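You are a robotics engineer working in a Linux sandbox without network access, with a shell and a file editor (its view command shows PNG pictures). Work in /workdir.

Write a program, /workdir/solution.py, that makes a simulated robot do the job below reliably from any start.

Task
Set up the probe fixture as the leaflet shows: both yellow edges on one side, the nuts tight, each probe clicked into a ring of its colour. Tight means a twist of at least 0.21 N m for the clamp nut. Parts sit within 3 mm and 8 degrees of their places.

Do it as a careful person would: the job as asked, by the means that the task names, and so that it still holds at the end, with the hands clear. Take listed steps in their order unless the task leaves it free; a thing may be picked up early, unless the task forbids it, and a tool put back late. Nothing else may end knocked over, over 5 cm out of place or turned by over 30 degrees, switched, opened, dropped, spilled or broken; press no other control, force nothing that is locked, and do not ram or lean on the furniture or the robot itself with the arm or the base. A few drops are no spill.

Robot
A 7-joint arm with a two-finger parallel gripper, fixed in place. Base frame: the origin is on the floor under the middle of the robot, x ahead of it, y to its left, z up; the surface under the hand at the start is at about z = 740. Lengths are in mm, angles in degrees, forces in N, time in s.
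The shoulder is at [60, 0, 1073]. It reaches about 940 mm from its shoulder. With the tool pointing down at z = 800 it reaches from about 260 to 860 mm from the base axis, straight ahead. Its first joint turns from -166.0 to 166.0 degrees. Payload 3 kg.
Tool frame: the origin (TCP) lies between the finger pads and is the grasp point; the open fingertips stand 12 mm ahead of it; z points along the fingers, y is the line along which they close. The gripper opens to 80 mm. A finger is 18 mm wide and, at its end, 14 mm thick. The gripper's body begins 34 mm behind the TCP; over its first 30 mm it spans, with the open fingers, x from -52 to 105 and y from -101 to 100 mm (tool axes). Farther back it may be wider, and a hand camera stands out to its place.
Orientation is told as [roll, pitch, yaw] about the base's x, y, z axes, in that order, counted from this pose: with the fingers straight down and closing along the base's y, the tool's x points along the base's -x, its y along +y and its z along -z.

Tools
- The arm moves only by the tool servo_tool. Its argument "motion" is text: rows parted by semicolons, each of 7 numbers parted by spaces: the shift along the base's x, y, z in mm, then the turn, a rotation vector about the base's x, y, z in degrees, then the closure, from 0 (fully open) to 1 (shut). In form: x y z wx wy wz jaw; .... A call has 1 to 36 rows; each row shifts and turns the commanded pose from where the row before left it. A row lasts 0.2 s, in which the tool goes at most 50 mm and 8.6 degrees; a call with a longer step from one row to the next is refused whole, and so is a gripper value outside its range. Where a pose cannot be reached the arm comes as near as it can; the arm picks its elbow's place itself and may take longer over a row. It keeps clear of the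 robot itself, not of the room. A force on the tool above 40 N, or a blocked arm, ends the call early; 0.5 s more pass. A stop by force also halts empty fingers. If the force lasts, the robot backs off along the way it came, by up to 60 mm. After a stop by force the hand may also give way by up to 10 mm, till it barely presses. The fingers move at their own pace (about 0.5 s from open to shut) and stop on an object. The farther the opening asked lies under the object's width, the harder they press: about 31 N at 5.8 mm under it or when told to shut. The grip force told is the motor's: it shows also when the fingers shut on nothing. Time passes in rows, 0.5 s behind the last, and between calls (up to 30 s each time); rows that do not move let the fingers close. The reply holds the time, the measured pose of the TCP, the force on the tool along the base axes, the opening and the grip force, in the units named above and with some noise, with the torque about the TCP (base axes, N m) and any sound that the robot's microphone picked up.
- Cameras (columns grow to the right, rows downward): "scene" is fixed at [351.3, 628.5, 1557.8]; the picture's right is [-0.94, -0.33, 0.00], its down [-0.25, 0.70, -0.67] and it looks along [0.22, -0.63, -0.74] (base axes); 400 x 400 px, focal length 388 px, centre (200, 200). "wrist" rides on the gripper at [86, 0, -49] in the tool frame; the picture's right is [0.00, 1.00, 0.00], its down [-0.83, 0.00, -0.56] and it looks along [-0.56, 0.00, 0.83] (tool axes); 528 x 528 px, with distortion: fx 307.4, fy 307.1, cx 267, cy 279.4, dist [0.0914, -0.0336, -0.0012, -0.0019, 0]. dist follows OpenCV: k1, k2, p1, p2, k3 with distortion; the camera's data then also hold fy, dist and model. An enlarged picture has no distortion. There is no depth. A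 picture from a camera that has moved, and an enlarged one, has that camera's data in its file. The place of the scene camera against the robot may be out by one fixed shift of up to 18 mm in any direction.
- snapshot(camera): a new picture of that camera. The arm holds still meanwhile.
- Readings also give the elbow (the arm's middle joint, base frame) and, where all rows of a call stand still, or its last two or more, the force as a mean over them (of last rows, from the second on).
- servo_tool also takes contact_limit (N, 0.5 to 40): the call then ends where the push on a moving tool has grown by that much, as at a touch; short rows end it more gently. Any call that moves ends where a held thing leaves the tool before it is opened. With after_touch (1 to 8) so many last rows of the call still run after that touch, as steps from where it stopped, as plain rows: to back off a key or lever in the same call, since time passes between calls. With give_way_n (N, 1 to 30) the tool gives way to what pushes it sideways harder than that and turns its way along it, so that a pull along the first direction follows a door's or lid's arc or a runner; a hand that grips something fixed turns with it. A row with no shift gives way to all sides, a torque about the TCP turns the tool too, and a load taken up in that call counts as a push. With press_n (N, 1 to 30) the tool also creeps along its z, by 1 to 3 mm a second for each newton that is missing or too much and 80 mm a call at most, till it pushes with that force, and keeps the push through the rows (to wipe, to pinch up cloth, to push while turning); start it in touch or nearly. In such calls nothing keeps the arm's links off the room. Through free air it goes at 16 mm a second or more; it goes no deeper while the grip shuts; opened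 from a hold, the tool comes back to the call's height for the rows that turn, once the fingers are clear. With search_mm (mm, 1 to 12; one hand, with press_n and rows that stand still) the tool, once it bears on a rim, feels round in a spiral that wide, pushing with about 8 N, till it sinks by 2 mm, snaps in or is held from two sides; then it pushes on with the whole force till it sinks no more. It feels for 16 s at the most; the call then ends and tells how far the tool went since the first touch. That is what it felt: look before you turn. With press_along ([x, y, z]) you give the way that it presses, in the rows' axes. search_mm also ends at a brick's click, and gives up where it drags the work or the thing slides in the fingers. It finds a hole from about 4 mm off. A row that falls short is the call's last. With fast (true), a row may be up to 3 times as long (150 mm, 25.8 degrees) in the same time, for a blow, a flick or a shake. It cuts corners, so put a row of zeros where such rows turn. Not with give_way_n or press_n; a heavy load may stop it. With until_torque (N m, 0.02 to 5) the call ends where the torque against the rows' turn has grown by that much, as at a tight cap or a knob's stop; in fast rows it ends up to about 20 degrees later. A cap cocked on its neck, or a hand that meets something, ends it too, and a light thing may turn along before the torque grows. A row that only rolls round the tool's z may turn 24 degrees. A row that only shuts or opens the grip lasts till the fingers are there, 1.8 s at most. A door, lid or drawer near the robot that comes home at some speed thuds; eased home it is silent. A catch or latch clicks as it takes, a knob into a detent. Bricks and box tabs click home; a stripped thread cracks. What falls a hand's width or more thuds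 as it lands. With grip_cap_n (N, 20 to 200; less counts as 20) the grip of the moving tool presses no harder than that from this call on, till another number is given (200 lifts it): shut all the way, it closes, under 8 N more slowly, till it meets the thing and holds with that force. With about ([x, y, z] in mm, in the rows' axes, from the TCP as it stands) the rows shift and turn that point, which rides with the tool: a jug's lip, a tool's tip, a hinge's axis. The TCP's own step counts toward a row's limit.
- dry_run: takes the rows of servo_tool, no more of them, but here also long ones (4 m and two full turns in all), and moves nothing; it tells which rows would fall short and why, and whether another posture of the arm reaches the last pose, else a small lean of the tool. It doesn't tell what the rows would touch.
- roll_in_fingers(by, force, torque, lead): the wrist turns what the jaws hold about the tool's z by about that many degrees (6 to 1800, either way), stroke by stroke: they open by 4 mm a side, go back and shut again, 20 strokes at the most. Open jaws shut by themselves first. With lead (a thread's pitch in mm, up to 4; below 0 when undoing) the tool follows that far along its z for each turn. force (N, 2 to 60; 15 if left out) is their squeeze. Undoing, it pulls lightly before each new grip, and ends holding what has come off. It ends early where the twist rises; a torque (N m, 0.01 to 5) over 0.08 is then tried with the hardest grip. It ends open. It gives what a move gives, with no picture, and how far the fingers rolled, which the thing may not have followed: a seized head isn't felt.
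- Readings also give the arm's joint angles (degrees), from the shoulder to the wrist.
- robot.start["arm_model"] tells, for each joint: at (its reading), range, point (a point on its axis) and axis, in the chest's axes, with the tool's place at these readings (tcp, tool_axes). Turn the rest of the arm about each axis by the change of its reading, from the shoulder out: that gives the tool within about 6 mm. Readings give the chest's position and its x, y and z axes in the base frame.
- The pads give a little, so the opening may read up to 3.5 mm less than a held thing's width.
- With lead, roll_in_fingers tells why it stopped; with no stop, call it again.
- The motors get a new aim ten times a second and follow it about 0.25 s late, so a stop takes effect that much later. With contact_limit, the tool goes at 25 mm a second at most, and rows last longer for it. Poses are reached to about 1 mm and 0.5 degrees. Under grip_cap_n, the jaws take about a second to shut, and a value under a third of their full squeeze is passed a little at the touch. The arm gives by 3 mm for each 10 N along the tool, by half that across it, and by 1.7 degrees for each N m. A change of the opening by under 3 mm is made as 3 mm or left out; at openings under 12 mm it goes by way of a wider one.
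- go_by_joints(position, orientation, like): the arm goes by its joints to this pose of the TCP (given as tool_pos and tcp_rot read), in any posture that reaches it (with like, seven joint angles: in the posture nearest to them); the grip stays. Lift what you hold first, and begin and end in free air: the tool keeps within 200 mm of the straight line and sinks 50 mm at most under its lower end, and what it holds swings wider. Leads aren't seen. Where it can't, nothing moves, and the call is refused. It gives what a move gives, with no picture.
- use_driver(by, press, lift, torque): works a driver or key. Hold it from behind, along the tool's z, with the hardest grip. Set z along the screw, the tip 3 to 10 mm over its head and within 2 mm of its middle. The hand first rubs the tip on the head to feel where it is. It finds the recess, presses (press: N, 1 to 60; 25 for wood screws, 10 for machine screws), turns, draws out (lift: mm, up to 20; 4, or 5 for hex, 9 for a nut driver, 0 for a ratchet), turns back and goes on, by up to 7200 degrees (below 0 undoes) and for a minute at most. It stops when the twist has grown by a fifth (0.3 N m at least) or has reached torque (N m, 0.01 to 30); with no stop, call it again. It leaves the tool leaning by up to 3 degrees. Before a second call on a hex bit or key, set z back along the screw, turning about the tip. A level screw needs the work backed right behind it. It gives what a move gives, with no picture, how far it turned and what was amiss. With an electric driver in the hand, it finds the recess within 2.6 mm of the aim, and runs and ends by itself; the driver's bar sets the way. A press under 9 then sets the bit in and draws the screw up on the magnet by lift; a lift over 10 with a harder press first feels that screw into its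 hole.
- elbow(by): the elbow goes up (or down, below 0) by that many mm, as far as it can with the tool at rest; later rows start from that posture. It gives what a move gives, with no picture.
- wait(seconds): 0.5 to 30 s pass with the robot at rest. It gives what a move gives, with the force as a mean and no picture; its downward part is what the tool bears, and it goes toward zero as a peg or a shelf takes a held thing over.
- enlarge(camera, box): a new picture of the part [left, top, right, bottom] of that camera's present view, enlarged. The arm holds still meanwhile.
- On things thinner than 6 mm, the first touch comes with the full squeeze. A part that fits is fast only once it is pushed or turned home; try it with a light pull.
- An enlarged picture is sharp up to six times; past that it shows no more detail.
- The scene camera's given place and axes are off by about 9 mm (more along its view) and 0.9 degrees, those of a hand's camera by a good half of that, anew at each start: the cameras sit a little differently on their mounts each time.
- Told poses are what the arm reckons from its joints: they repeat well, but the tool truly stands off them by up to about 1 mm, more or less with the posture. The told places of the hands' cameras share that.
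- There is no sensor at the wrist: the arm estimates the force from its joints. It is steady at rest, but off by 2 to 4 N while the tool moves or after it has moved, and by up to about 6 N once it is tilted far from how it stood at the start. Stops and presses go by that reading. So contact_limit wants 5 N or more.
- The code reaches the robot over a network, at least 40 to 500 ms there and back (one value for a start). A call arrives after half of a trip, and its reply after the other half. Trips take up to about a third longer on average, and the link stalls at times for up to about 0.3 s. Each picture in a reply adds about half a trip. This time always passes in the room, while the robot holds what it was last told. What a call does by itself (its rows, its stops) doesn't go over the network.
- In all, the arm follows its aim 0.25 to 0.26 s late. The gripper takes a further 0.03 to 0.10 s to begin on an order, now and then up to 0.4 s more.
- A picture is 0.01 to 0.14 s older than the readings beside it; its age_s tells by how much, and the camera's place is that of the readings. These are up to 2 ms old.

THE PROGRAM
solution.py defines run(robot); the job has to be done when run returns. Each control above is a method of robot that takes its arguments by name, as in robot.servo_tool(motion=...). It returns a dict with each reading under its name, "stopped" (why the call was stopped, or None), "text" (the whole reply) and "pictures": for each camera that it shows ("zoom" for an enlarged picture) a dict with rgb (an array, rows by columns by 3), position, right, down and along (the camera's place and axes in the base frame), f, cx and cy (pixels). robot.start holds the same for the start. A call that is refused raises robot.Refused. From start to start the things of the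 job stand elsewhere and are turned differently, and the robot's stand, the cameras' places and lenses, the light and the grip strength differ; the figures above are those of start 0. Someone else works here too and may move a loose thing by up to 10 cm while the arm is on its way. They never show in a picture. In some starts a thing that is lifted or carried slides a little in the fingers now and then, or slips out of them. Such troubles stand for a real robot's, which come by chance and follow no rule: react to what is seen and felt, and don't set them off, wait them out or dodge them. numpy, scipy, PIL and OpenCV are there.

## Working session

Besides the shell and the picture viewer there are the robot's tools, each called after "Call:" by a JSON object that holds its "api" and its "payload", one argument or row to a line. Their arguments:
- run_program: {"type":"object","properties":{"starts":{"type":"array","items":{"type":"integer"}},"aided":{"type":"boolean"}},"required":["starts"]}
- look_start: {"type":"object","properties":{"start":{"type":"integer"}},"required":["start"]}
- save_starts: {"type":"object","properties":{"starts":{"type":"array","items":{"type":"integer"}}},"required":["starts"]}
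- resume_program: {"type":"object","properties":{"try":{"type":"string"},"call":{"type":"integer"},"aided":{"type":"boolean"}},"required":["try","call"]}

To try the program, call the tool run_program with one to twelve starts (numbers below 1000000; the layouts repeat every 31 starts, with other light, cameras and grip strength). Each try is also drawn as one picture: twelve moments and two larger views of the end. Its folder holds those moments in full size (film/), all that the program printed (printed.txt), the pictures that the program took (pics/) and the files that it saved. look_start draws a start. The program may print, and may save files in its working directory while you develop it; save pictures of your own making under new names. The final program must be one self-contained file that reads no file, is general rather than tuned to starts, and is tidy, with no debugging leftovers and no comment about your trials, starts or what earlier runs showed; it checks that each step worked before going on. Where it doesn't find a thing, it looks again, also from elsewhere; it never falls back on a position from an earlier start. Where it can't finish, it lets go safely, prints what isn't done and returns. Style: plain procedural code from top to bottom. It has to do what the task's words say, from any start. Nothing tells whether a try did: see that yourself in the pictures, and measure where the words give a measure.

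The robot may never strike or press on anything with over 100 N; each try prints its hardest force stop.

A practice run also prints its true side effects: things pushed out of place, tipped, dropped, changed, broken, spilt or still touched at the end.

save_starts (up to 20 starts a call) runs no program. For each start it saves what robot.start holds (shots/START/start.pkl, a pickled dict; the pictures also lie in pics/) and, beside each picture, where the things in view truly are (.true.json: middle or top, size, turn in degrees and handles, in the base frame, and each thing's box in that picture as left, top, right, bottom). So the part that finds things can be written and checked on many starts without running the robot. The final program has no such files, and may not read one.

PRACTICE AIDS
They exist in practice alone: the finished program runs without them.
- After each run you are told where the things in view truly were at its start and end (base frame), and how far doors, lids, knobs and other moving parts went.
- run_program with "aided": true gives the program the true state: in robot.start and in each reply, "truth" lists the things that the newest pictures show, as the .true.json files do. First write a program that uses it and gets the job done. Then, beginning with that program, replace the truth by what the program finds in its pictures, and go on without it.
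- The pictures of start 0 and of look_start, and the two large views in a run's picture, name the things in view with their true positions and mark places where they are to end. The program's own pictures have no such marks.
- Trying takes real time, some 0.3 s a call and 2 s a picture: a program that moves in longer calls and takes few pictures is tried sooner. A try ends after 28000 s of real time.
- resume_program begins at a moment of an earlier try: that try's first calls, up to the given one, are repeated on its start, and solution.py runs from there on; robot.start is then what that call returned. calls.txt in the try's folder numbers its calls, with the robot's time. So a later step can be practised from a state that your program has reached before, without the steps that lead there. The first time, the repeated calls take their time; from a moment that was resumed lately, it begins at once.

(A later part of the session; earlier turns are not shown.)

View /workdir/m.png

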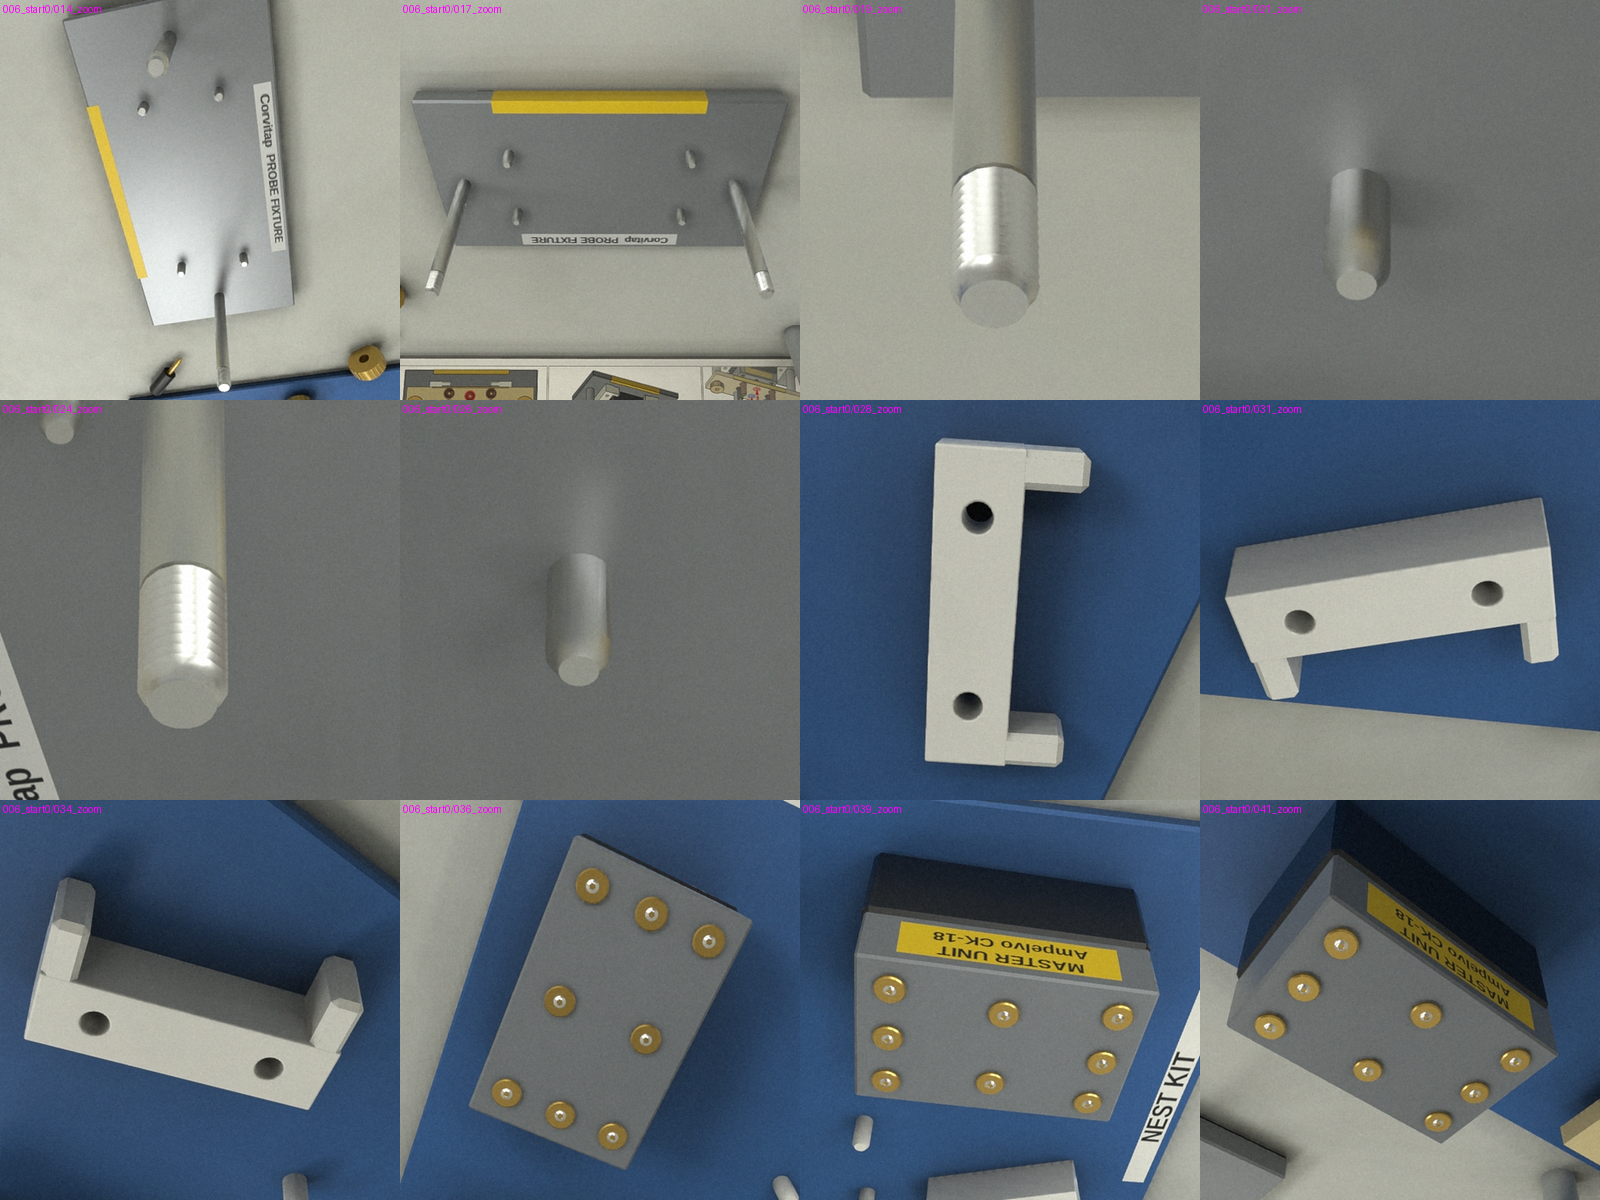

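View /workdir/m2.png

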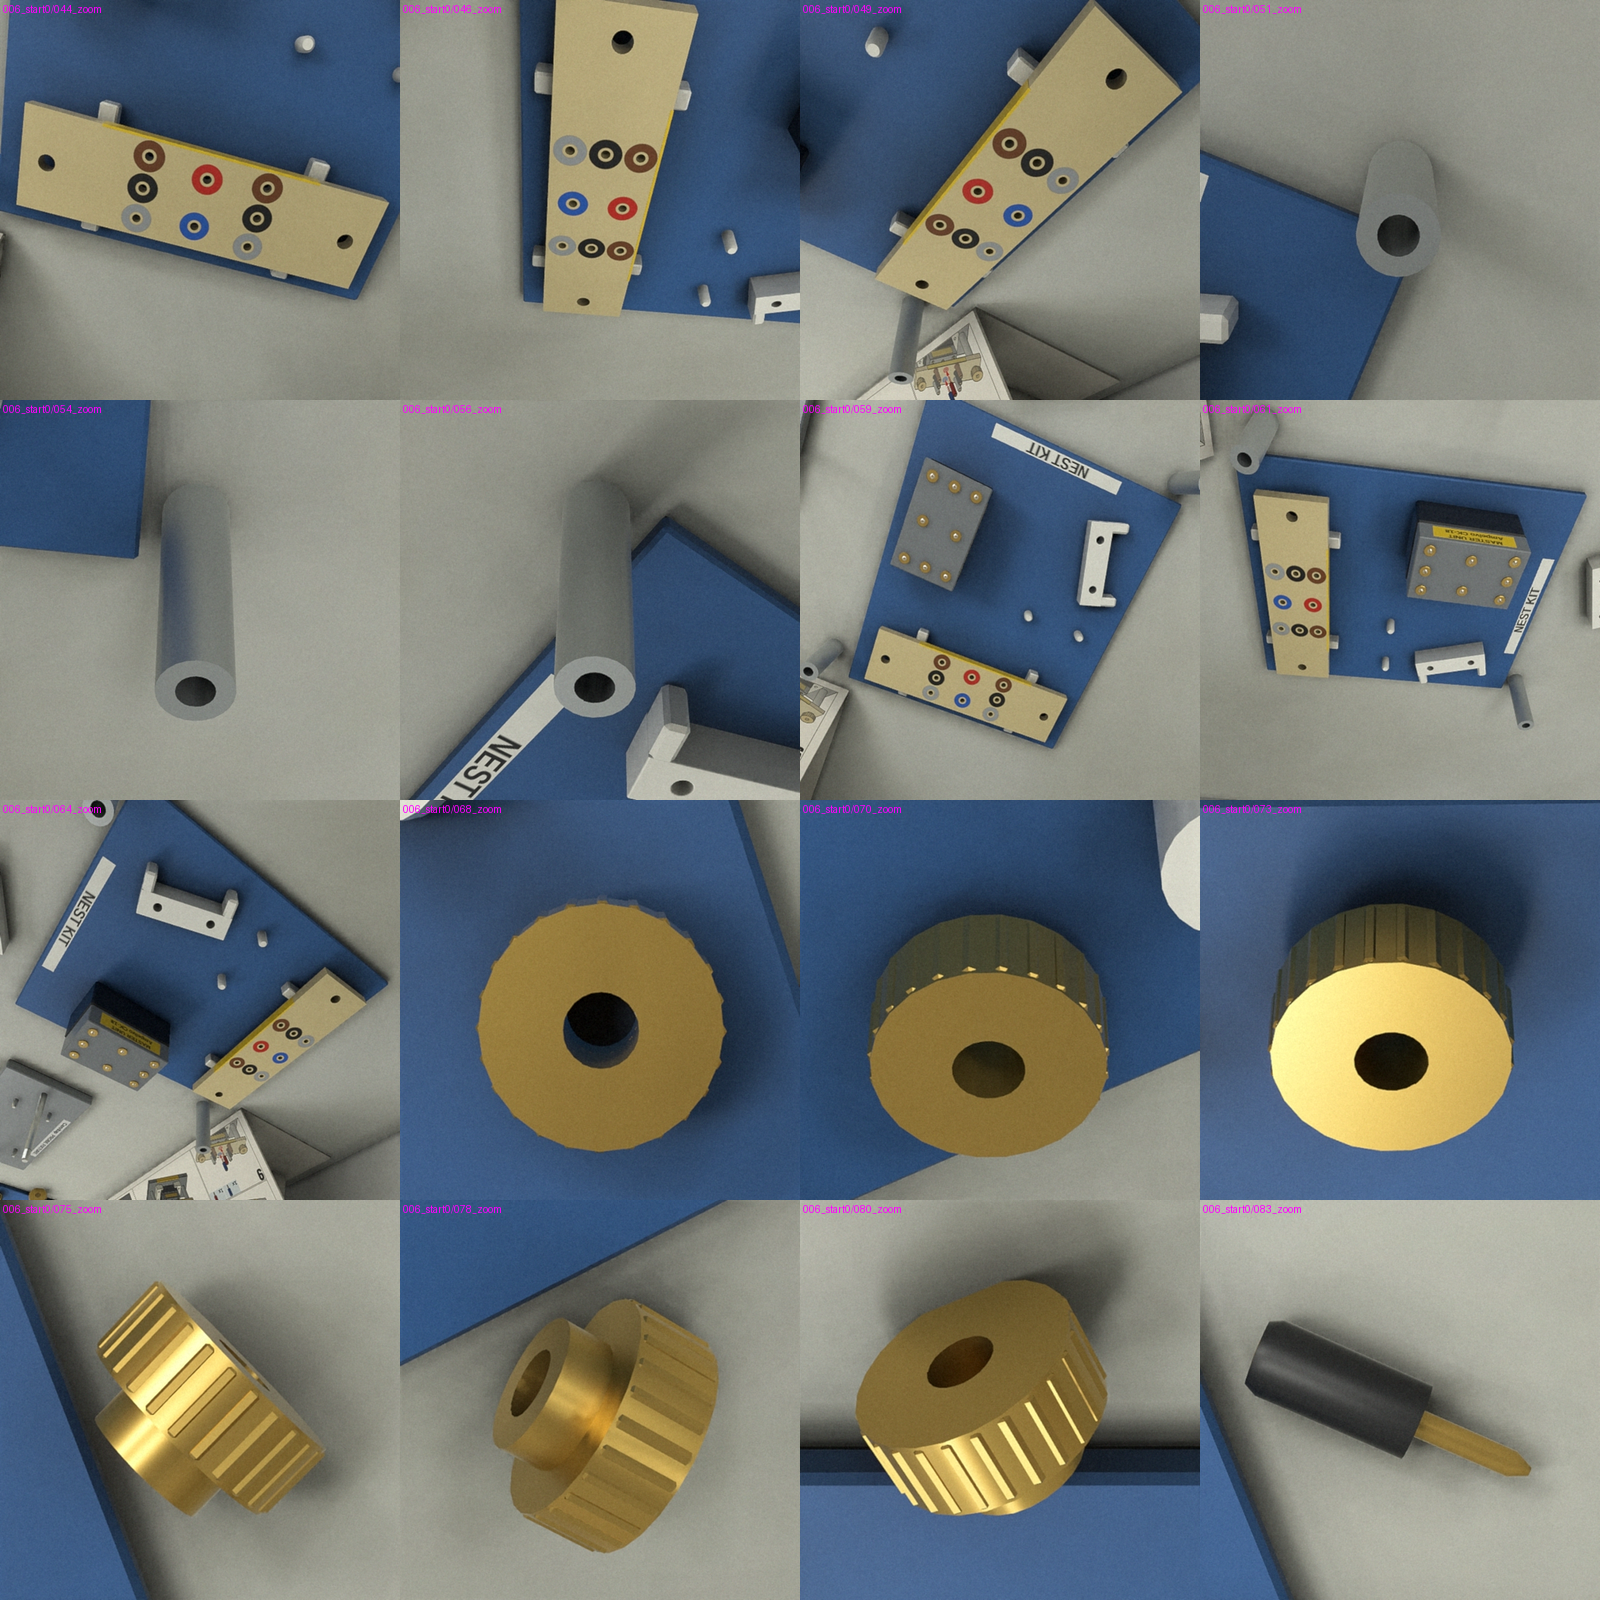

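```bash
cd /workdir; mkdir -p src; cat > src/10_geom.py <<'E'
# ---------------------------------------------------------------- geometry

X, Y, Z = np.eye(3)
DOWN = np.diag([-1.0, 1.0, -1.0])


def unit(v):
    v = np.asarray(v, float)
    return v / (np.linalg.norm(v, axis=-1, keepdims=True) + 1e-12)


def turn(vector):
    """Rotation matrix of a rotation vector in degrees."""
    return cv2.Rodrigues(np.radians(np.asarray(vector, float)))[0]


def turn_between(a, b):
    """Rotation vector, in degrees, that takes the axes a to the axes b."""
    return Rotation.from_matrix(b[:3, :3] @ a[:3, :3].T).as_rotvec(degrees=True)


def angle(a, b):
    return float(np.degrees(np.arccos(np.clip(unit(a) @ unit(b), -1, 1))))


def bearing(v):
    return float(np.degrees(np.arctan2(v[1], v[0])))


def frame(place=(0, 0, 0), axes=np.eye(3)):
    T = np.eye(4)
    T[:3, :3], T[:3, 3] = axes, place
    return T


def flat_frame(x, y, z, yaw):
    return frame((x, y, z), turn(Z * yaw))


def axis_frame(place, axis):
    """A frame whose z is the given axis and whose y is level."""
    axis = unit(axis)
    side = unit(np.cross(Z, axis)) if abs(axis[2]) < 0.9999 else unit(np.cross(axis, X))
    return frame(place, np.column_stack([np.cross(side, axis), side, axis]))


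def inverse(T):
    return frame(-T[:3, :3].T @ T[:3, 3], T[:3, :3].T)


def carry(T, points):
    return np.asarray(points, float) @ T[:3, :3].T + T[:3, 3]


def shifted(T, by):
    return frame(T[:3, 3] + by, T[:3, :3])


def nudged(T, step):
    """T shifted by step[:3] and turned about its own origin by step[3:]."""
    return frame(T[:3, 3] + step[:3], turn(step[3:]) @ T[:3, :3])


# ---------------------------------------------------------------- solids

Solid = namedtuple("Solid", "round colour middle half")


def block(colour, xs, ys, zs):
    span = np.sort(np.array([xs, ys, zs], float))
    return Solid(False, colour, span.mean(1), (span[:, 1] - span[:, 0]) / 2)


def rod(colour, radius, zs, x=0.0, y=0.0):
    return Solid(True, colour, np.array([x, y, np.mean(zs)]),
                 np.array([radius, radius, abs(zs[1] - zs[0]) / 2]))


def disc(colour, radius, z, x=0.0, y=0.0):
    """A round mark, or the mouth of a hole, on a face at height z."""
    return rod(colour, radius, (z - 0.02, z + 0.02), x, y)


def distance_to(solid, points):
    """Signed distance of points from a solid."""
    q = points - solid.middle
    if solid.round:
        q = np.stack([np.hypot(q[..., 0], q[..., 1]), q[..., 2]], -1)
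    q = np.abs(q) - solid.half[-q.shape[-1]:]
    return np.linalg.norm(np.maximum(q, 0), axis=-1) + np.minimum(q.max(-1), 0)


def entry(solid, eye, points, grow=0.0):
    """Where the rays from eye (0) through points (1) enter a solid; inf if they miss it."""
    o, d, half = eye - solid.middle, points - eye, solid.half + grow
    d = np.where(np.abs(d) < 1e-9, 1e-9, d)
    a, b = (-half - o) / d, (half - o) / d
    near, far = np.minimum(a, b), np.maximum(a, b)
    if solid.round:
        dd = d[:, 0] ** 2 + d[:, 1] ** 2
        mid = -(d[:, :2] @ o[:2]) / dd
        reach = mid ** 2 - (o[:2] @ o[:2] - half[0] ** 2) / dd
        root = np.where(reach > 0, np.sqrt(np.abs(reach)), -1.0)
        near[:, 0], far[:, 0] = mid - root, mid + root
    near, far = near.max(1), far.min(1)
    return np.where((near < far) & (far > 0), near, np.inf)


def hidden(solids, eye, points, grow):
    covered = np.zeros(len(points), bool)
    for solid in solids:
        if solid.half.min() > 0.3:
            covered |= entry(solid, eye, points, grow) < 1
    return covered


def spread(half, step):
    count = max(1, int(round(2 * half / step)))
    return ((np.arange(count) + 0.5) / count * 2 - 1) * half


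def solid_edges(solid, eye, step):
    """Points on a solid's edges and on its outline as seen from eye, and their directions."""
    points, ways = [], []
    half = solid.half
    ends = [(-h, h) if h > 0.3 else (0.0,) for h in half]
    if solid.round:
        a = spread(np.pi, min(step / half[0], 0.5))
        radial = np.column_stack([np.cos(a), np.sin(a), 0 * a])
        for z in ends[2]:
            points.append(radial * half[0] + Z * z)
            ways.append(np.cross(Z, radial))
        to_eye = eye - solid.middle
        away = np.hypot(to_eye[0], to_eye[1])
        if half[2] > 0.3 and away > 1.5 * half[0]:
            for side in (-1, 1):
                a = np.arctan2(to_eye[1], to_eye[0]) + side * np.arccos(half[0] / away)
                along = spread(half[2], step)[:, None] * Z
                points.append(along + half[0] * np.array([np.cos(a), np.sin(a), 0]))
                ways.append(np.tile(Z, (len(along), 1)))
    else:
        axes = np.eye(3)
        for i in np.flatnonzero(half > 0.3):
            j, k = (i + 1) % 3, (i + 2) % 3
            along = spread(half[i], step)[:, None] * axes[i]
            for a, b in product(ends[j], ends[k]):
                points.append(along + a * axes[j] + b * axes[k])
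                ways.append(np.tile(axes[i], (len(along), 1)))
    return np.vstack(points) + solid.middle, np.vstack(ways)


def visible_edges(solids, eye, step):
    """The edges of a model that an eye sees, in the model's own frame."""
    points, ways = [], []
    for solid in solids:
        if solid.colour:
            p, w = solid_edges(solid, eye, step)
            keep = np.ones(len(p), bool)
            for other in solids:
                if other is not solid and other.colour == solid.colour:
                    keep &= distance_to(other, p) > 0.1
            points.append(p[keep])
            ways.append(w[keep])
    points, ways = np.vstack(points), np.vstack(ways)
    seen = ~hidden(solids, eye, points, -0.15) & (np.abs(np.sum(unit(points - eye) * ways, 1)) < 0.95)
    return points[seen], ways[seen]
E
cat > src/00_head.py <<'E'
"""Sets up the probe fixture as its leaflet shows."""

from collections import namedtuple
from itertools import product
from types import SimpleNamespace

import cv2
import numpy as np
from scipy.optimize import least_squares
from scipy.spatial.transform import Rotation

E
cat > dev/meas.py <<'E'
import pickle,sys
exec(open('/workdir/src/00_head.py').read()+open('/workdir/src/10_geom.py').read())
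np.set_printoptions(precision=2,suppress=True,linewidth=150)
pics=pickle.load(open('/workdir/runs/006_start0/pics.pkl','rb'))
def mk(p):
    R=Rotation.from_matrix(np.column_stack([p['right'],p['down'],p['along']])).as_matrix()
    return SimpleNamespace(rgb=p['rgb'],img=cv2.GaussianBlur(p['rgb'].astype(np.float32),(0,0),0.8),told=frame(p['position'],R),f=p['f'],c=np.array([p['cx'],p['cy']])-0.5)
V=[mk(p) for p in pics]
def project(v,cam,P):
    q=carry(inverse(cam),P); return q[:,:2]/q[:,2:]*v.f+v.c
def match(v,cam,T,solids,span,step):
    eye=carry(inverse(T),cam[:3,3])
    P,W=visible_edges(solids,eye,step)
    u=project(v,cam,carry(T,P)); t=unit(project(v,cam,carry(T,P+W*.1))-u); n=t[:,::-1]*[1,-1]
    ok=(u>span+3).all(1)&(u<525-span).all(1)
    P,u,t,n=P[ok],u[ok],t[ok],n[ok]
    s=np.arange(-span-2,span+2.1,.5)
    prof=0
    for k in (-2,0,2):
        g=(u[:,None]+n[:,None]*s[None,:,None]+t[:,None]*k).astype(np.float32)
        prof=prof+cv2.remap(v.img,g[...,0],g[...,1],cv2.INTER_LINEAR)/3
    G=np.linalg.norm(prof[:,4:]-prof[:,:-4],axis=2); s=s[2:-2]
    pk=(G[:,1:-1]>=G[:,2:])&(G[:,1:-1]>G[:,:-2])
    sc=np.where(pk,np.sqrt(G[:,1:-1])*np.exp(-.5*(s[1:-1]/span*1.3)**2),0)
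    i=sc.argmax(1)+1; r=np.arange(len(i))
    a,b,c=G[r,i-1],G[r,i],G[r,i+1]
    off=s[i]+.25*(a-c)/np.minimum(a-2*b+c,-1e-6)
    w=np.clip((b-4)/15,0,1)*(sc.max(1)>0)
    k=w>0
    return P[k],(u+n*off[:,None])[k],n[k],w[k]
def overlay(v,cam,T,solids,im=None):
    im=v.rgb.copy() if im is None else im
    P,W=visible_edges(solids,carry(inverse(T),cam[:3,3]),1.5*np.linalg.norm(T[:3,3]-cam[:3,3])/v.f*3)
    for u in project(v,cam,carry(T,P)):
        if (u>0).all() and (u<527).all(): im[int(u[1]+.5),int(u[0]+.5)]=(255,0,255)
    return im
def rect(v,cam,T,xr,yr,z,res):
    xs=np.arange(xr[0],xr[1],res); ys=np.arange(yr[0],yr[1],res)
    P=np.stack(np.broadcast_arrays(xs[None],ys[:,None],z),-1)
    u=project(v,cam,carry(T,P.reshape(-1,3))).reshape(len(ys),len(xs),2).astype(np.float32)
    return cv2.remap(v.rgb,u[...,0],u[...,1],cv2.INTER_CUBIC)
E
cat > dev/m1.py <<'E'
exec(open('/workdir/dev/meas.py').read())
T=flat_frame(620,-25,740,-90)
ims=[]
for v in V[:6]:
    im=rect(v,v.told,T,(-125,125),(-75,75),12,.5)
    for x in range(-120,121,20): im[:,int((x+125)*2)][::4]=(255,0,0)
    for y in range(-60,61,20): im[int((y+75)*2)][::4]=(255,0,0)
    ims.append(im)
cv2.imwrite('/workdir/m.png',np.vstack([np.hstack(ims[:3]),np.hstack(ims[3:])])[...,::-1])
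for p in pics[:3]: print({k:v for k,v in p.items() if k!='rgb'})
for i in range(0,31,3):
    s=pickle.load(open(f'/workdir/shots/{i}/start.pkl','rb')); w=s['pictures']['wrist']
    R=np.array(s['arm_model']['tool_axes']).T
    print(R.T@(w['position']-s['tool_pos']),(R.T@w['along']*100),R.T@w['right']*100,w['f'],w['fy'],w['cx'],w['cy'],w['dist'][:2],w['rgb'].shape)
E
python dev/m1.py
```

```text
{'position': array([ 609.4,  -23.9, 1068.8]), 'right': array([ 0.,  1., -0.]), 'down': array([ 0.97, -0.  ,  0.25]), 'along': array([ 0.25, -0.  , -0.97]), 'f': 630.6, 'cx': 263.3, 'cy': 392.1, 'age_s': 0.024, 'tool_pos': [672.2, -25.4, 994.4], 'tcp_rot': [-0.1, 20.1, -0.3], 'width': 80.0, 'joints': [-24.9, 30.6, 28.5, 88.2, -13.3, 85.1, 6.5], 'P': [620, -25, 770]}
{'position': array([ 589.7,  -79. , 1062.4]), 'right': array([-0.87,  0.49, -0.  ]), 'down': array([0.45, 0.79, 0.41]), 'along': array([ 0.2 ,  0.35, -0.91]), 'f': 630.6, 'cx': 263.3, 'cy': 394.1, 'age_s': 0.026, 'tool_pos': [626.3, -14.0, 999.9], 'tcp_rot': [-0.1, 10.0, 60.2], 'width': 80.0, 'joints': [-34.0, 12.6, 36.7, 115.1, -18.3, 61.4, -48.0], 'P': [620, -25, 770]}
{'position': array([ 659.4, -130.2, 1046.7]), 'right': array([-0.94, -0.34, -0.  ]), 'down': array([-0.28,  0.78,  0.56]), 'along': array([-0.19,  0.53, -0.83]), 'f': 630.6, 'cx': 265.2, 'cy': 394.9, 'age_s': 0.043, 'tool_pos': [628.9, -50.5, 998.4], 'tcp_rot': [0.0, -0.1, 110.0], 'width': 80.0, 'joints': [-47.9, 11.8, 44.4, 118.8, -10.2, 53.2, -108.0], 'P': [620, -25, 770]}
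[ 84.65   1.   -48.48] [-56.28  -0.06  82.67] [  0.01 100.     0.07] 307.4 307.1 267.0 279.4 [ 0.09 -0.03] (528, 528, 3)
[ 85.39  -1.18 -48.42] [-56.31   0.05  82.63] [  0.06 100.    -0.02] 307.4 307.1 267.0 279.4 [ 0.09 -0.03] (528, 528, 3)
[ 85.22  -0.83 -48.74] [-56.29   0.14  82.65] [  0.16 100.    -0.05] 307.4 307.1 267.0 279.4 [ 0.09 -0.03] (528, 528, 3)
[ 85.12   1.02 -48.37] [-56.28  -0.03  82.66] [  0.01 100.     0.04] 307.4 307.1 267.0 279.4 [ 0.09 -0.03] (528, 528, 3)
[ 87.37  -0.51 -48.65] [-56.26   0.02  82.67] [  0.04 100.    -0.  ] 307.4 307.1 267.0 279.4 [ 0.09 -0.03] (528, 528, 3)
[ 87.04   0.82 -48.52] [-56.15   0.02  82.75] [  0.07 100.     0.03] 307.4 307.1 267.0 279.4 [ 0.09 -0.03] (528, 528, 3)
[ 86.26  -1.11 -48.57] [-56.11  -0.04  82.78] [  0.2  100.     0.19] 307.4 307.1 267.0 279.4 [ 0.09 -0.03] (528, 528, 3)
[ 84.32   0.31 -48.86] [-56.16  -0.08  82.74] [  0.05 100.     0.13] 307.4 307.1 267.0 279.4 [ 0.09 -0.03] (528, 528, 3)
[ 87.31   0.42 -48.67] [-56.2    0.12  82.71] [  0.21 100.     0.  ] 307.4 307.1 267.0 279.4 [ 0.09 -0.03] (528, 528, 3)
[ 85.19   1.2  -48.42] [-56.26   0.01  82.67] [ -0.01 100.    -0.01] 307.4 307.1 267.0 279.4 [ 0.09 -0.03] (528, 528, 3)
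[ 85.25   1.12 -48.57] [-56.21  -0.01  82.71] [ -0.08 100.    -0.05] 307.4 307.1 267.0 279.4 [ 0.09 -0.03] (528, 528, 3)
```

View /workdir/m.png

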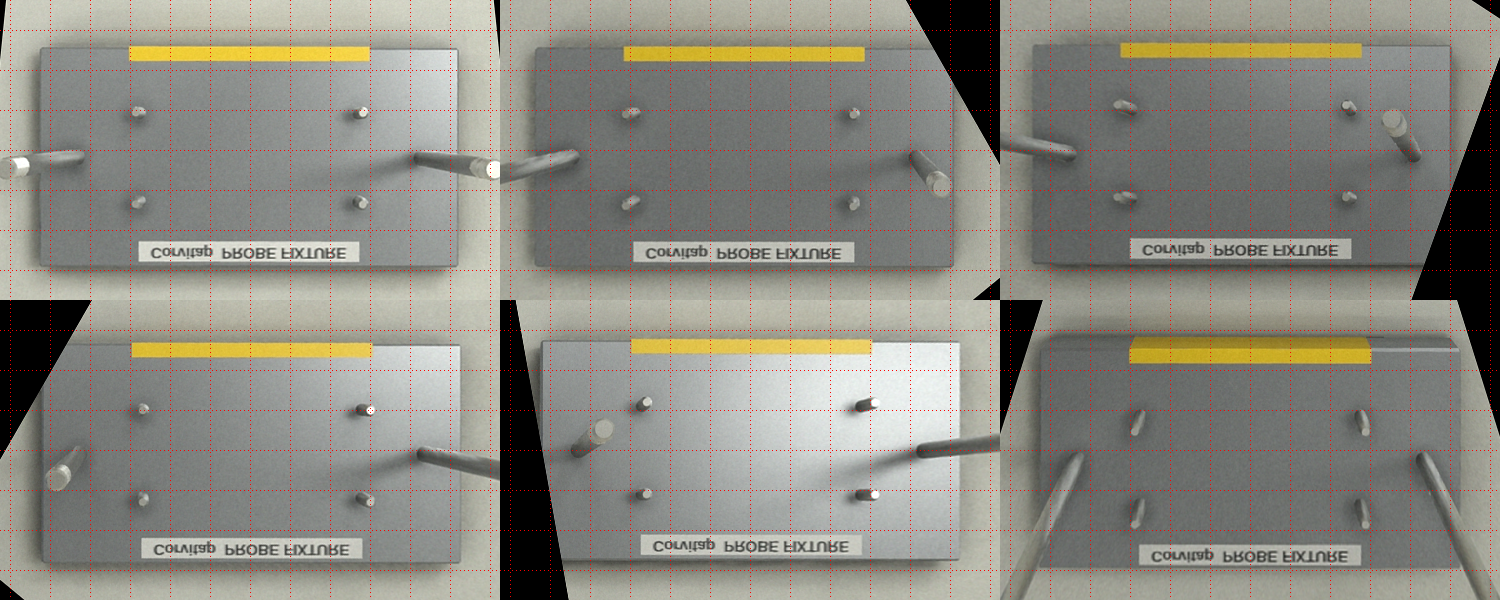

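```bash
cd /workdir; cat > dev/m2.py <<'E'
exec(open('/workdir/dev/meas.py').read())
for p in pics[::3]:
    R=Rotation.from_euler('xyz',p['tcp_rot'],degrees=True).as_matrix()@DOWN
    print(p['tcp_rot'],R.T@(p['position']-p['tool_pos']),(R.T@p['along']*100),R.T@p['right']*100)
def base(d):
    h=d['h']
    return [block('grey',(-d['L'],d['L']),(-d['W'],d['W']),(0,h)),
      block('yellow',(-d['yl'],d['yl']),(d['y0'],d['y1']),(0.,h+d['yh'])),
      block('white',(-d['ll'],d['ll']),(d['l0'],d['l1']),(h,h+.04))]+[rod('steel',d['pr'],(h,d['pt']),s*d['px']) for s in (-1,1)]+[rod('steel',d['dr'],(h,d['dt']),s*d['dx'],t*d['dy']) for s in(-1,1) for t in (-1,1)]
d=dict(h=12,L=105,W=55,yl=60,y0=-55.3,y1=-48,yh=.2,ll=55,l0=42,l1=52,pr=4,pt=107,px=85,dr=3,dt=22,dx=55,dy=22)
def solve(builder,d,T,views,D,free_pose,free_dims,freeD,spans,step=3,perview=0):
    E=np.zeros((len(views),3))
    for span in spans:
        sol=builder(d)
        M=[match(v,shifted(v.told@D,e),T,sol,span,step) for v,e in zip(views,E)]
        # attach each point to its solid
        own=[]
        for P,q,n,w in M:
            k=np.argmin([np.abs(distance_to(s,P))+(0.01 if s.half.min()>.3 else 0) for s in sol],0)
            mid=np.array([s.middle for s in sol]); half=np.array([s.half for s in sol])
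            own.append((k,(P-mid[k])/np.maximum(half[k],1e-6)))
        def unpack(x):
            s=np.zeros(6); s[free_pose]=x[:len(free_pose)]; x=x[len(free_pose):]
            dd=dict(d); 
            for i,k in enumerate(free_dims): dd[k]=d[k]+x[i]
            x=x[len(free_dims):]
            DD=nudged(D,x[:6]) if freeD else D
            x=x[6*freeD:]
            return nudged(T,s),dd,DD,E+(x.reshape(-1,3) if perview else 0)
        def res(x):
            TT,dd,DD,EE=unpack(x); ss=builder(dd)
            mid=np.array([s.middle for s in ss]); half=np.array([s.half for s in ss])
            return np.concatenate([np.sum((project(v,shifted(v.told@DD,e),carry(TT,mid[k]+rel*half[k]))-q)*n,1)*w for v,e,(P,q,n,w),(k,rel) in zip(views,EE,M,own)]+[x[:len(free_pose)+len(free_dims)]*.02,EE.ravel()*perview])
        r=least_squares(res,np.zeros(len(free_pose)+len(free_dims)+6*freeD+(3*len(views) if perview else 0)),loss='cauchy',f_scale=max(.3,span/6),diff_step=None,max_nfev=15)
        T,d,D,E=unpack(r.x)
    print('med',np.median(np.abs(r.fun)),'pos',T[:3,3],'rot',Rotation.from_matrix(T[:3,:3]).as_euler('xyz',degrees=True),'D',D[:3,3],Rotation.from_matrix(D[:3,:3]).as_rotvec(degrees=True))
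    print({k:round(float(v),2) for k,v in d.items() if k in free_dims})
    if perview: print(E.ravel())
    return T,d,D,E
def show(views,D,E,T,sol,name='m.png',cols=3):
    ims=[overlay(v,shifted(v.told@D,e),T,sol) for v,e in zip(views,E)]
    while len(ims)%cols: ims.append(ims[0]*0)
    cv2.imwrite('/workdir/'+name,np.vstack([np.hstack(ims[i:i+cols]) for i in range(0,len(ims),cols)])[...,::-1])
if __name__=='__main__':
  T=flat_frame(620,-25,740,-90); D=np.eye(4)
  T,d,D,E=solve(base,d,T,V[:6],D,[0,1,2,5],[],1,[14,12,8,5,4])
  T,d,D,E=solve(base,d,T,V[:6],D,[0,1,2,5],'L W yl y0 y1 ll l0 l1 px dx dy pt dt pr dr'.split(),1,[4,3,2,2])
  T,d,D,E=solve(base,d,T,V[:10],D,[0,1,2,5],'L W yl y0 y1 ll l0 l1 px dx dy pt dt pr dr'.split(),1,[6,4,3,2,2],perview=1,step=2)
  show(V[:10],D,E,T,base(d),cols=4)
  pickle.dump(D,open('/workdir/dev/D0.pkl','wb'))
E
python dev/m2.py
```

```text
[-0.1, 20.1, -0.3] [ 84.55   1.09 -48.29] [-56.36  -0.14  82.61] [  0.09 100.     0.23]
[0.0, 10.1, -60.2] [ 86.23   1.59 -48.33] [-56.3    0.1   82.65] [  0.27 100.     0.06]
[0.2, -19.8, 0.1] [ 85.27   1.14 -48.02] [-56.47  -0.18  82.54] [ -0.04 100.     0.2 ]
[-0.3, -20.3, 79.9] [ 85.2   -1.06 -47.4 ] [-56.21   0.03  82.71] [ -0.05 100.    -0.07]
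[0.1, -15.0, -50.5] [ 86.4    1.21 -48.51] [-56.25   0.35  82.68] [  0.41 100.    -0.13]
[0.0, -15.1, -50.2] [ 86.11   1.72 -48.61] [-56.34   0.14  82.61] [  0.21 100.    -0.01]
[0.1, -15.4, -50.0] [ 86.61   1.23 -48.65] [-56.24   0.19  82.69] [  0.32 100.01  -0.01]
[0.0, -15.0, -50.3] [ 86.5    1.45 -48.65] [-56.35   0.15  82.61] [  0.26 100.     0.  ]
[0.2, -15.2, -50.2] [ 86.6    1.43 -48.08] [-56.3    0.22  82.64] [  0.35 100.    -0.04]
[0.1, -15.0, -90.8] [ 87.13   0.93 -48.92] [-56.2    0.34  82.7 ] [ 0.31 99.99 -0.21]
[0.1, -14.8, -90.1] [ 87.16   0.72 -48.68] [-56.27   0.32  82.67] [  0.32 100.    -0.16]
[0.2, -15.0, -90.2] [ 86.78   1.23 -48.61] [-56.25   0.06  82.68] [  0.05 100.    -0.03]
[0.0, -14.7, -90.4] [ 87.59   1.12 -48.82] [-56.27   0.26  82.67] [  0.31 100.    -0.09]
[0.0, -14.7, -90.1] [ 86.88   1.13 -48.74] [-56.25  -0.02  82.67] [ -0.02 100.     0.01]
med 0.5272373034400797 pos [621.53 -23.24 741.05] rot [  0.     0.   -90.68] D [ 1.78 -1.18 -1.68] [ 0.05 -0.27  0.73]
{}
med 0.23155172018142256 pos [621.62 -23.57 740.96] rot [  0.     0.   -90.12] D [ 1.51 -0.04 -7.39] [ 0.05 -0.1   0.18]
{'L': 106.53, 'W': 54.99, 'yl': 61.29, 'y0': -56.53, 'y1': -49.11, 'll': 56.44, 'l0': 42.83, 'l1': 53.17, 'pr': 3.92, 'pt': 107.01, 'px': 87.97, 'dr': 1.78, 'dt': 24.18, 'dx': 55.78, 'dy': 22.45}
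med 0.1568217132798083 pos [621.46 -23.1  740.23] rot [  0.     0.   -90.17] D [ 1.85 -0.38 -9.55] [-0.03 -0.16  0.22]
{'L': 106.94, 'W': 55.45, 'yl': 61.71, 'y0': -57.0, 'y1': -49.51, 'll': 56.72, 'l0': 43.2, 'l1': 53.65, 'pr': 3.98, 'pt': 107.65, 'px': 88.5, 'dr': 1.72, 'dt': 24.18, 'dx': 56.21, 'dy': 22.65}
[ 0.08 -0.02  0.06 -0.02  0.05  0.15 -0.23 -0.17  0.14 -0.07  0.02 -0.03 -0.13 -0.    0.11  0.18  0.61 -0.68  2.84 -0.19 -2.36 -0.05  0.12 -0.05
  0.7   3.8  -3.5   0.02 -0.04 -0.12]
```

```bash
cd /workdir; cat > dev/m3.py <<'E'
__name__='x'
exec(open('/workdir/dev/m2.py').read().replace('for p in pics[::3]','for p in []'))
def base(d):
    h=d['h']
    return [block('grey',(-d['L'],d['L']),(-d['W'],d['W']),(0,h)),
      block('yellow',(-d['yl'],d['yl']),(d['y0'],d['y1']),(0.,h+d['yh'])),
      block('white',(-d['ll'],d['ll']),(d['l0'],d['l1']),(h,h+.04))]+[rod('steel',d['pr'],(h,d['pt']),s*d['px']) for s in (-1,1)]+[disc('tip',d['tr'],d['tt'],s*d['px']) for s in (-1,1)]+[rod('steel',d['dr'],(h,d['dt']),s*d['dx'],t*d['dy']) for s in(-1,1) for t in (-1,1)]+[disc('tip',d['er'],d['et'],s*d['dx'],t*d['dy']) for s in(-1,1) for t in (-1,1)]
d.update(L=104.3,W=54.3,px=86,dx=54.6,tr=3,tt=108,pt=106,dr=2.9,dt=22,er=1.8,et=24)
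T=flat_frame(621.5,-23.3,740,-90); D=frame((1.7,-.3,-4))
T,d,D,E=solve(base,d,T,V[:6],D,[0,1,2,5],[],1,[8,5,4,3])
T,d,D,E=solve(base,d,T,V[:6],D,[0,1,2,5],'L W y0 y1 ll l0 l1 dx dy tt et'.split(),1,[3,2,2],perview=1,step=2)
pickle.dump(D,open('/workdir/dev/D0.pkl','wb'))
T2,d,_,E=solve(base,d,T,V[6:10],D,[0,1,2],[],0,[25,15,10,8],perview=.3,step=.5)
T2,d,_,E=solve(base,d,T2,V[6:10],D,[0,1,2],'pr tr pt dr dt er'.split(),0,[10,6,4],perview=.3,step=.5)
show(V[6:10],D,E,T2,base(d),cols=4)
def jaw(d):
    return [block('w',(-d['a'],d['a']),(-d['l'],d['l']),(0,20))]+[block('w',(d['a'],d['b']),(s*d['h0'],s*d['l']),(0,d['hz'])) for s in (-1,1)]+[disc('k',d['r'],20,d['hx'],s*d['hy']) for s in (-1,1)]
best=None
for yaw in (-69,111):
    T=flat_frame(603.5,364.5,748,yaw)@frame((-7,0,0))
    dj=dict(a=10,l=37,b=24,h0=28.5,hz=19.5,r=3.3,hx=0,hy=22)
    T,dj,_,E=solve(jaw,dj,T,V[10:13],D,[0,1,2,5],[],0,[20,12,8,5],perview=1,step=1.5)
    T,dj,_,E=solve(jaw,dj,T,V[10:13],D,[0,1,2,5],list(dj),0,[5,4,3,2],perview=1,step=1)
    show(V[10:13],D,E,T,jaw(dj),name=f'mj{yaw}.png')
def un(d):
    return [block('k',(-d['L'],d['L']),(-d['W'],d['W']),(0,d['m'])),block('g',(-d['l'],d['l']),(-d['w'],d['w']),(d['m'],d['t'])),
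       block('y',(-d['yl'],d['yl']),(d['w'],d['w']+.04),(d['y0'],d['y1']))]+[disc('b',d['r'],d['rz'],x*d['cx'],y*d['cy']) for x in(-1,1) for y in (-1,0,1)]+[disc('b',d['r'],d['rz'],0,y*d['my']) for y in (-1,1)]
du=dict(L=44,W=28,m=34,l=43,w=26,t=57,yl=34,y0=39,y1=53,r=4.8,rz=58,cx=33,cy=18,my=14)
T=flat_frame(632.5,219.5,748,1)
T,du,_,E=solve(un,du,T,V[13:16],D,[0,1,2,5],[],0,[14,10,8],perview=1,step=1.5)
T,du,_,E=solve(un,du,T,V[13:16],D,[0,1,2,5],[k for k in du if k!='rz'],0,[8,6,5,4,3,2],perview=1,step=1)
show(V[13:16],D,E,T,un(du),name='mu.png')
def pl(d):
    H=[(x*d['cx'],y*d['cy']) for x in(-1,1) for y in (-1,0,1)]+[(0,y*d['my']) for y in (-1,1)]
    return [block('t',(-d['L'],d['L']),(-d['W'],d['W']),(0,10))]+[disc('k',d['hr'],10,s*d['hx']) for s in (-1,1)]+[disc('c',d['r'],10,*h) for h in H]+[disc('d',d['r1'],10,*h) for h in H]+[disc('k2',d['r2'],10,*h) for h in H]
dp=dict(L=100,W=28,cx=33,cy=18,my=14,hr=4.5,hx=86,r=8.5,r1=4,r2=2.3)
T=flat_frame(768.5,298.5,760,-87)
T,dp,_,E=solve(pl,dp,T,V[16:19],D,[0,1,2,5],[],0,[8,5,3],perview=1,step=1.5)
T,dp,_,E=solve(pl,dp,T,V[16:19],D,[0,1,2,5],list(dp),0,[3,2,2],perview=1,step=1)
show(V[16:19],D,E,T,pl(dp),name='mp.png')
cv2.imwrite('/workdir/m2.png',np.vstack([cv2.imread('/workdir/'+n) for n in ('mj111.png','mu.png')]))
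E
python dev/m3.py
```

```text
med 0.3995279792812076 pos [621.57 -23.36 741.24] rot [  0.     0.   -90.43] D [ 2.35 -1.05 -1.45] [ 0.09 -0.31  0.46]
{}
med 0.18854692103576792 pos [621.51 -23.14 740.85] rot [  0.     0.   -90.13] D [ 1.87 -1.59 -1.23] [ 0.03 -0.16  0.17]
{'L': 103.98, 'W': 53.92, 'y0': -55.38, 'y1': -48.12, 'll': 55.14, 'l0': 42.02, 'l1': 52.18, 'dx': 54.56, 'dy': 22.04, 'tt': 106.37, 'et': 23.92}
[ 0.07 -0.05 -0.01  0.05  0.    0.14 -0.07 -0.21  0.14 -0.07 -0.01 -0.13 -0.12  0.06  0.03  0.14  0.53 -0.51]
med 0.404692772218463 pos [621.88 -22.94 740.87] rot [  0.     0.   -90.13] D [ 1.87 -1.59 -1.23] [ 0.03 -0.16  0.17]
{}
[-0.91  0.57  0.55  2.52  0.87 -2.93  0.25  0.74 -0.5  -1.41 -6.04  7.15]
med 0.2993945720835426 pos [621.45 -24.01 742.97] rot [  0.     0.   -90.13] D [ 1.87 -1.59 -1.23] [ 0.03 -0.16  0.17]
{'pr': 3.99, 'pt': 105.14, 'dr': 2.68, 'dt': 22.03, 'tr': 3.0, 'er': 1.82}
[-1.22 -0.51  2.49  4.64 -0.44 -3.53 -0.15 -0.14  1.28  0.22  3.09 -1.65]
med 0.34052292840294085 pos [600.65 370.57 746.47] rot [  0.     0.   -69.03] D [ 1.87 -1.59 -1.23] [ 0.03 -0.16  0.17]
{}
[-0.13  0.02 -0.33  0.31 -0.73 -0.11 -0.15  1.18  0.62]
med 0.18350718440872227 pos [602.59 371.37 739.18] rot [  0.     0.   -69.12] D [ 1.87 -1.59 -1.23] [ 0.03 -0.16  0.17]
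{'a': 10.02, 'l': 38.45, 'b': 24.18, 'h0': 29.28, 'hz': 20.32, 'r': 4.18, 'hx': -0.25, 'hy': 22.32}
[ 0.04  0.    1.23  2.97 -4.96 -0.27 -1.41  5.63  0.08]
med 0.3517461050883134 pos [605.51 357.99 746.21] rot [  0.     0.   110.89] D [ 1.87 -1.59 -1.23] [ 0.03 -0.16  0.17]
{}
[-0.04 -0.04 -0.43  0.21 -0.42 -0.08 -0.17  1.38  0.82]
med 0.16850702080026575 pos [606.81 358.35 742.43] rot [  0.     0.   110.87] D [ 1.87 -1.59 -1.23] [ 0.03 -0.16  0.17]
{'a': 10.23, 'l': 37.88, 'b': 24.36, 'h0': 29.25, 'hz': 18.7, 'r': 3.61, 'hx': -0.02, 'hy': 22.55}
[ 0.09  0.    0.78  1.89 -2.98 -0.06 -0.61  3.44 -0.07]
med 1.4519882558047956 pos [631.9  219.84 747.44] rot [0.   0.   0.83] D [ 1.87 -1.59 -1.23] [ 0.03 -0.16  0.17]
{}
[ 0.4  -0.03 -0.14 -0.08 -0.99 -0.19 -0.3   1.23  0.35]
med 0.17813812843748456 pos [632.18 220.48 745.11] rot [0.   0.   0.78] D [ 1.87 -1.59 -1.23] [ 0.03 -0.16  0.17]
{'L': 43.31, 'W': 28.8, 'm': 32.63, 'l': 43.68, 'w': 27.25, 't': 56.75, 'yl': 34.4, 'y0': 38.64, 'y1': 51.33, 'r': 4.57, 'cx': 33.63, 'cy': 18.36, 'my': 14.26}
[-0.06  0.01  0.78  0.56 -2.36 -0.12 -1.17  2.66 -0.02]
med 0.3000895266475141 pos [767.54 299.32 759.41] rot [  0.     0.   -87.18] D [ 1.87 -1.59 -1.23] [ 0.03 -0.16  0.17]
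{}
[ 0.11 -0.08  0.26 -0.16  0.06 -0.1   0.04  0.02 -0.11]
med 0.1317344608522061 pos [766.59 299.2  761.76] rot [  0.     0.   -87.18] D [ 1.87 -1.59 -1.23] [ 0.03 -0.16  0.17]
{'L': 98.83, 'W': 27.8, 'cx': 32.58, 'cy': 17.77, 'my': 13.82, 'hr': 4.4, 'hx': 84.92, 'r': 8.24, 'r1': 3.81, 'r2': 2.12}
[-0.03  0.01 -0.1  -1.38  1.72  0.01  0.12 -1.44  0.09]
```

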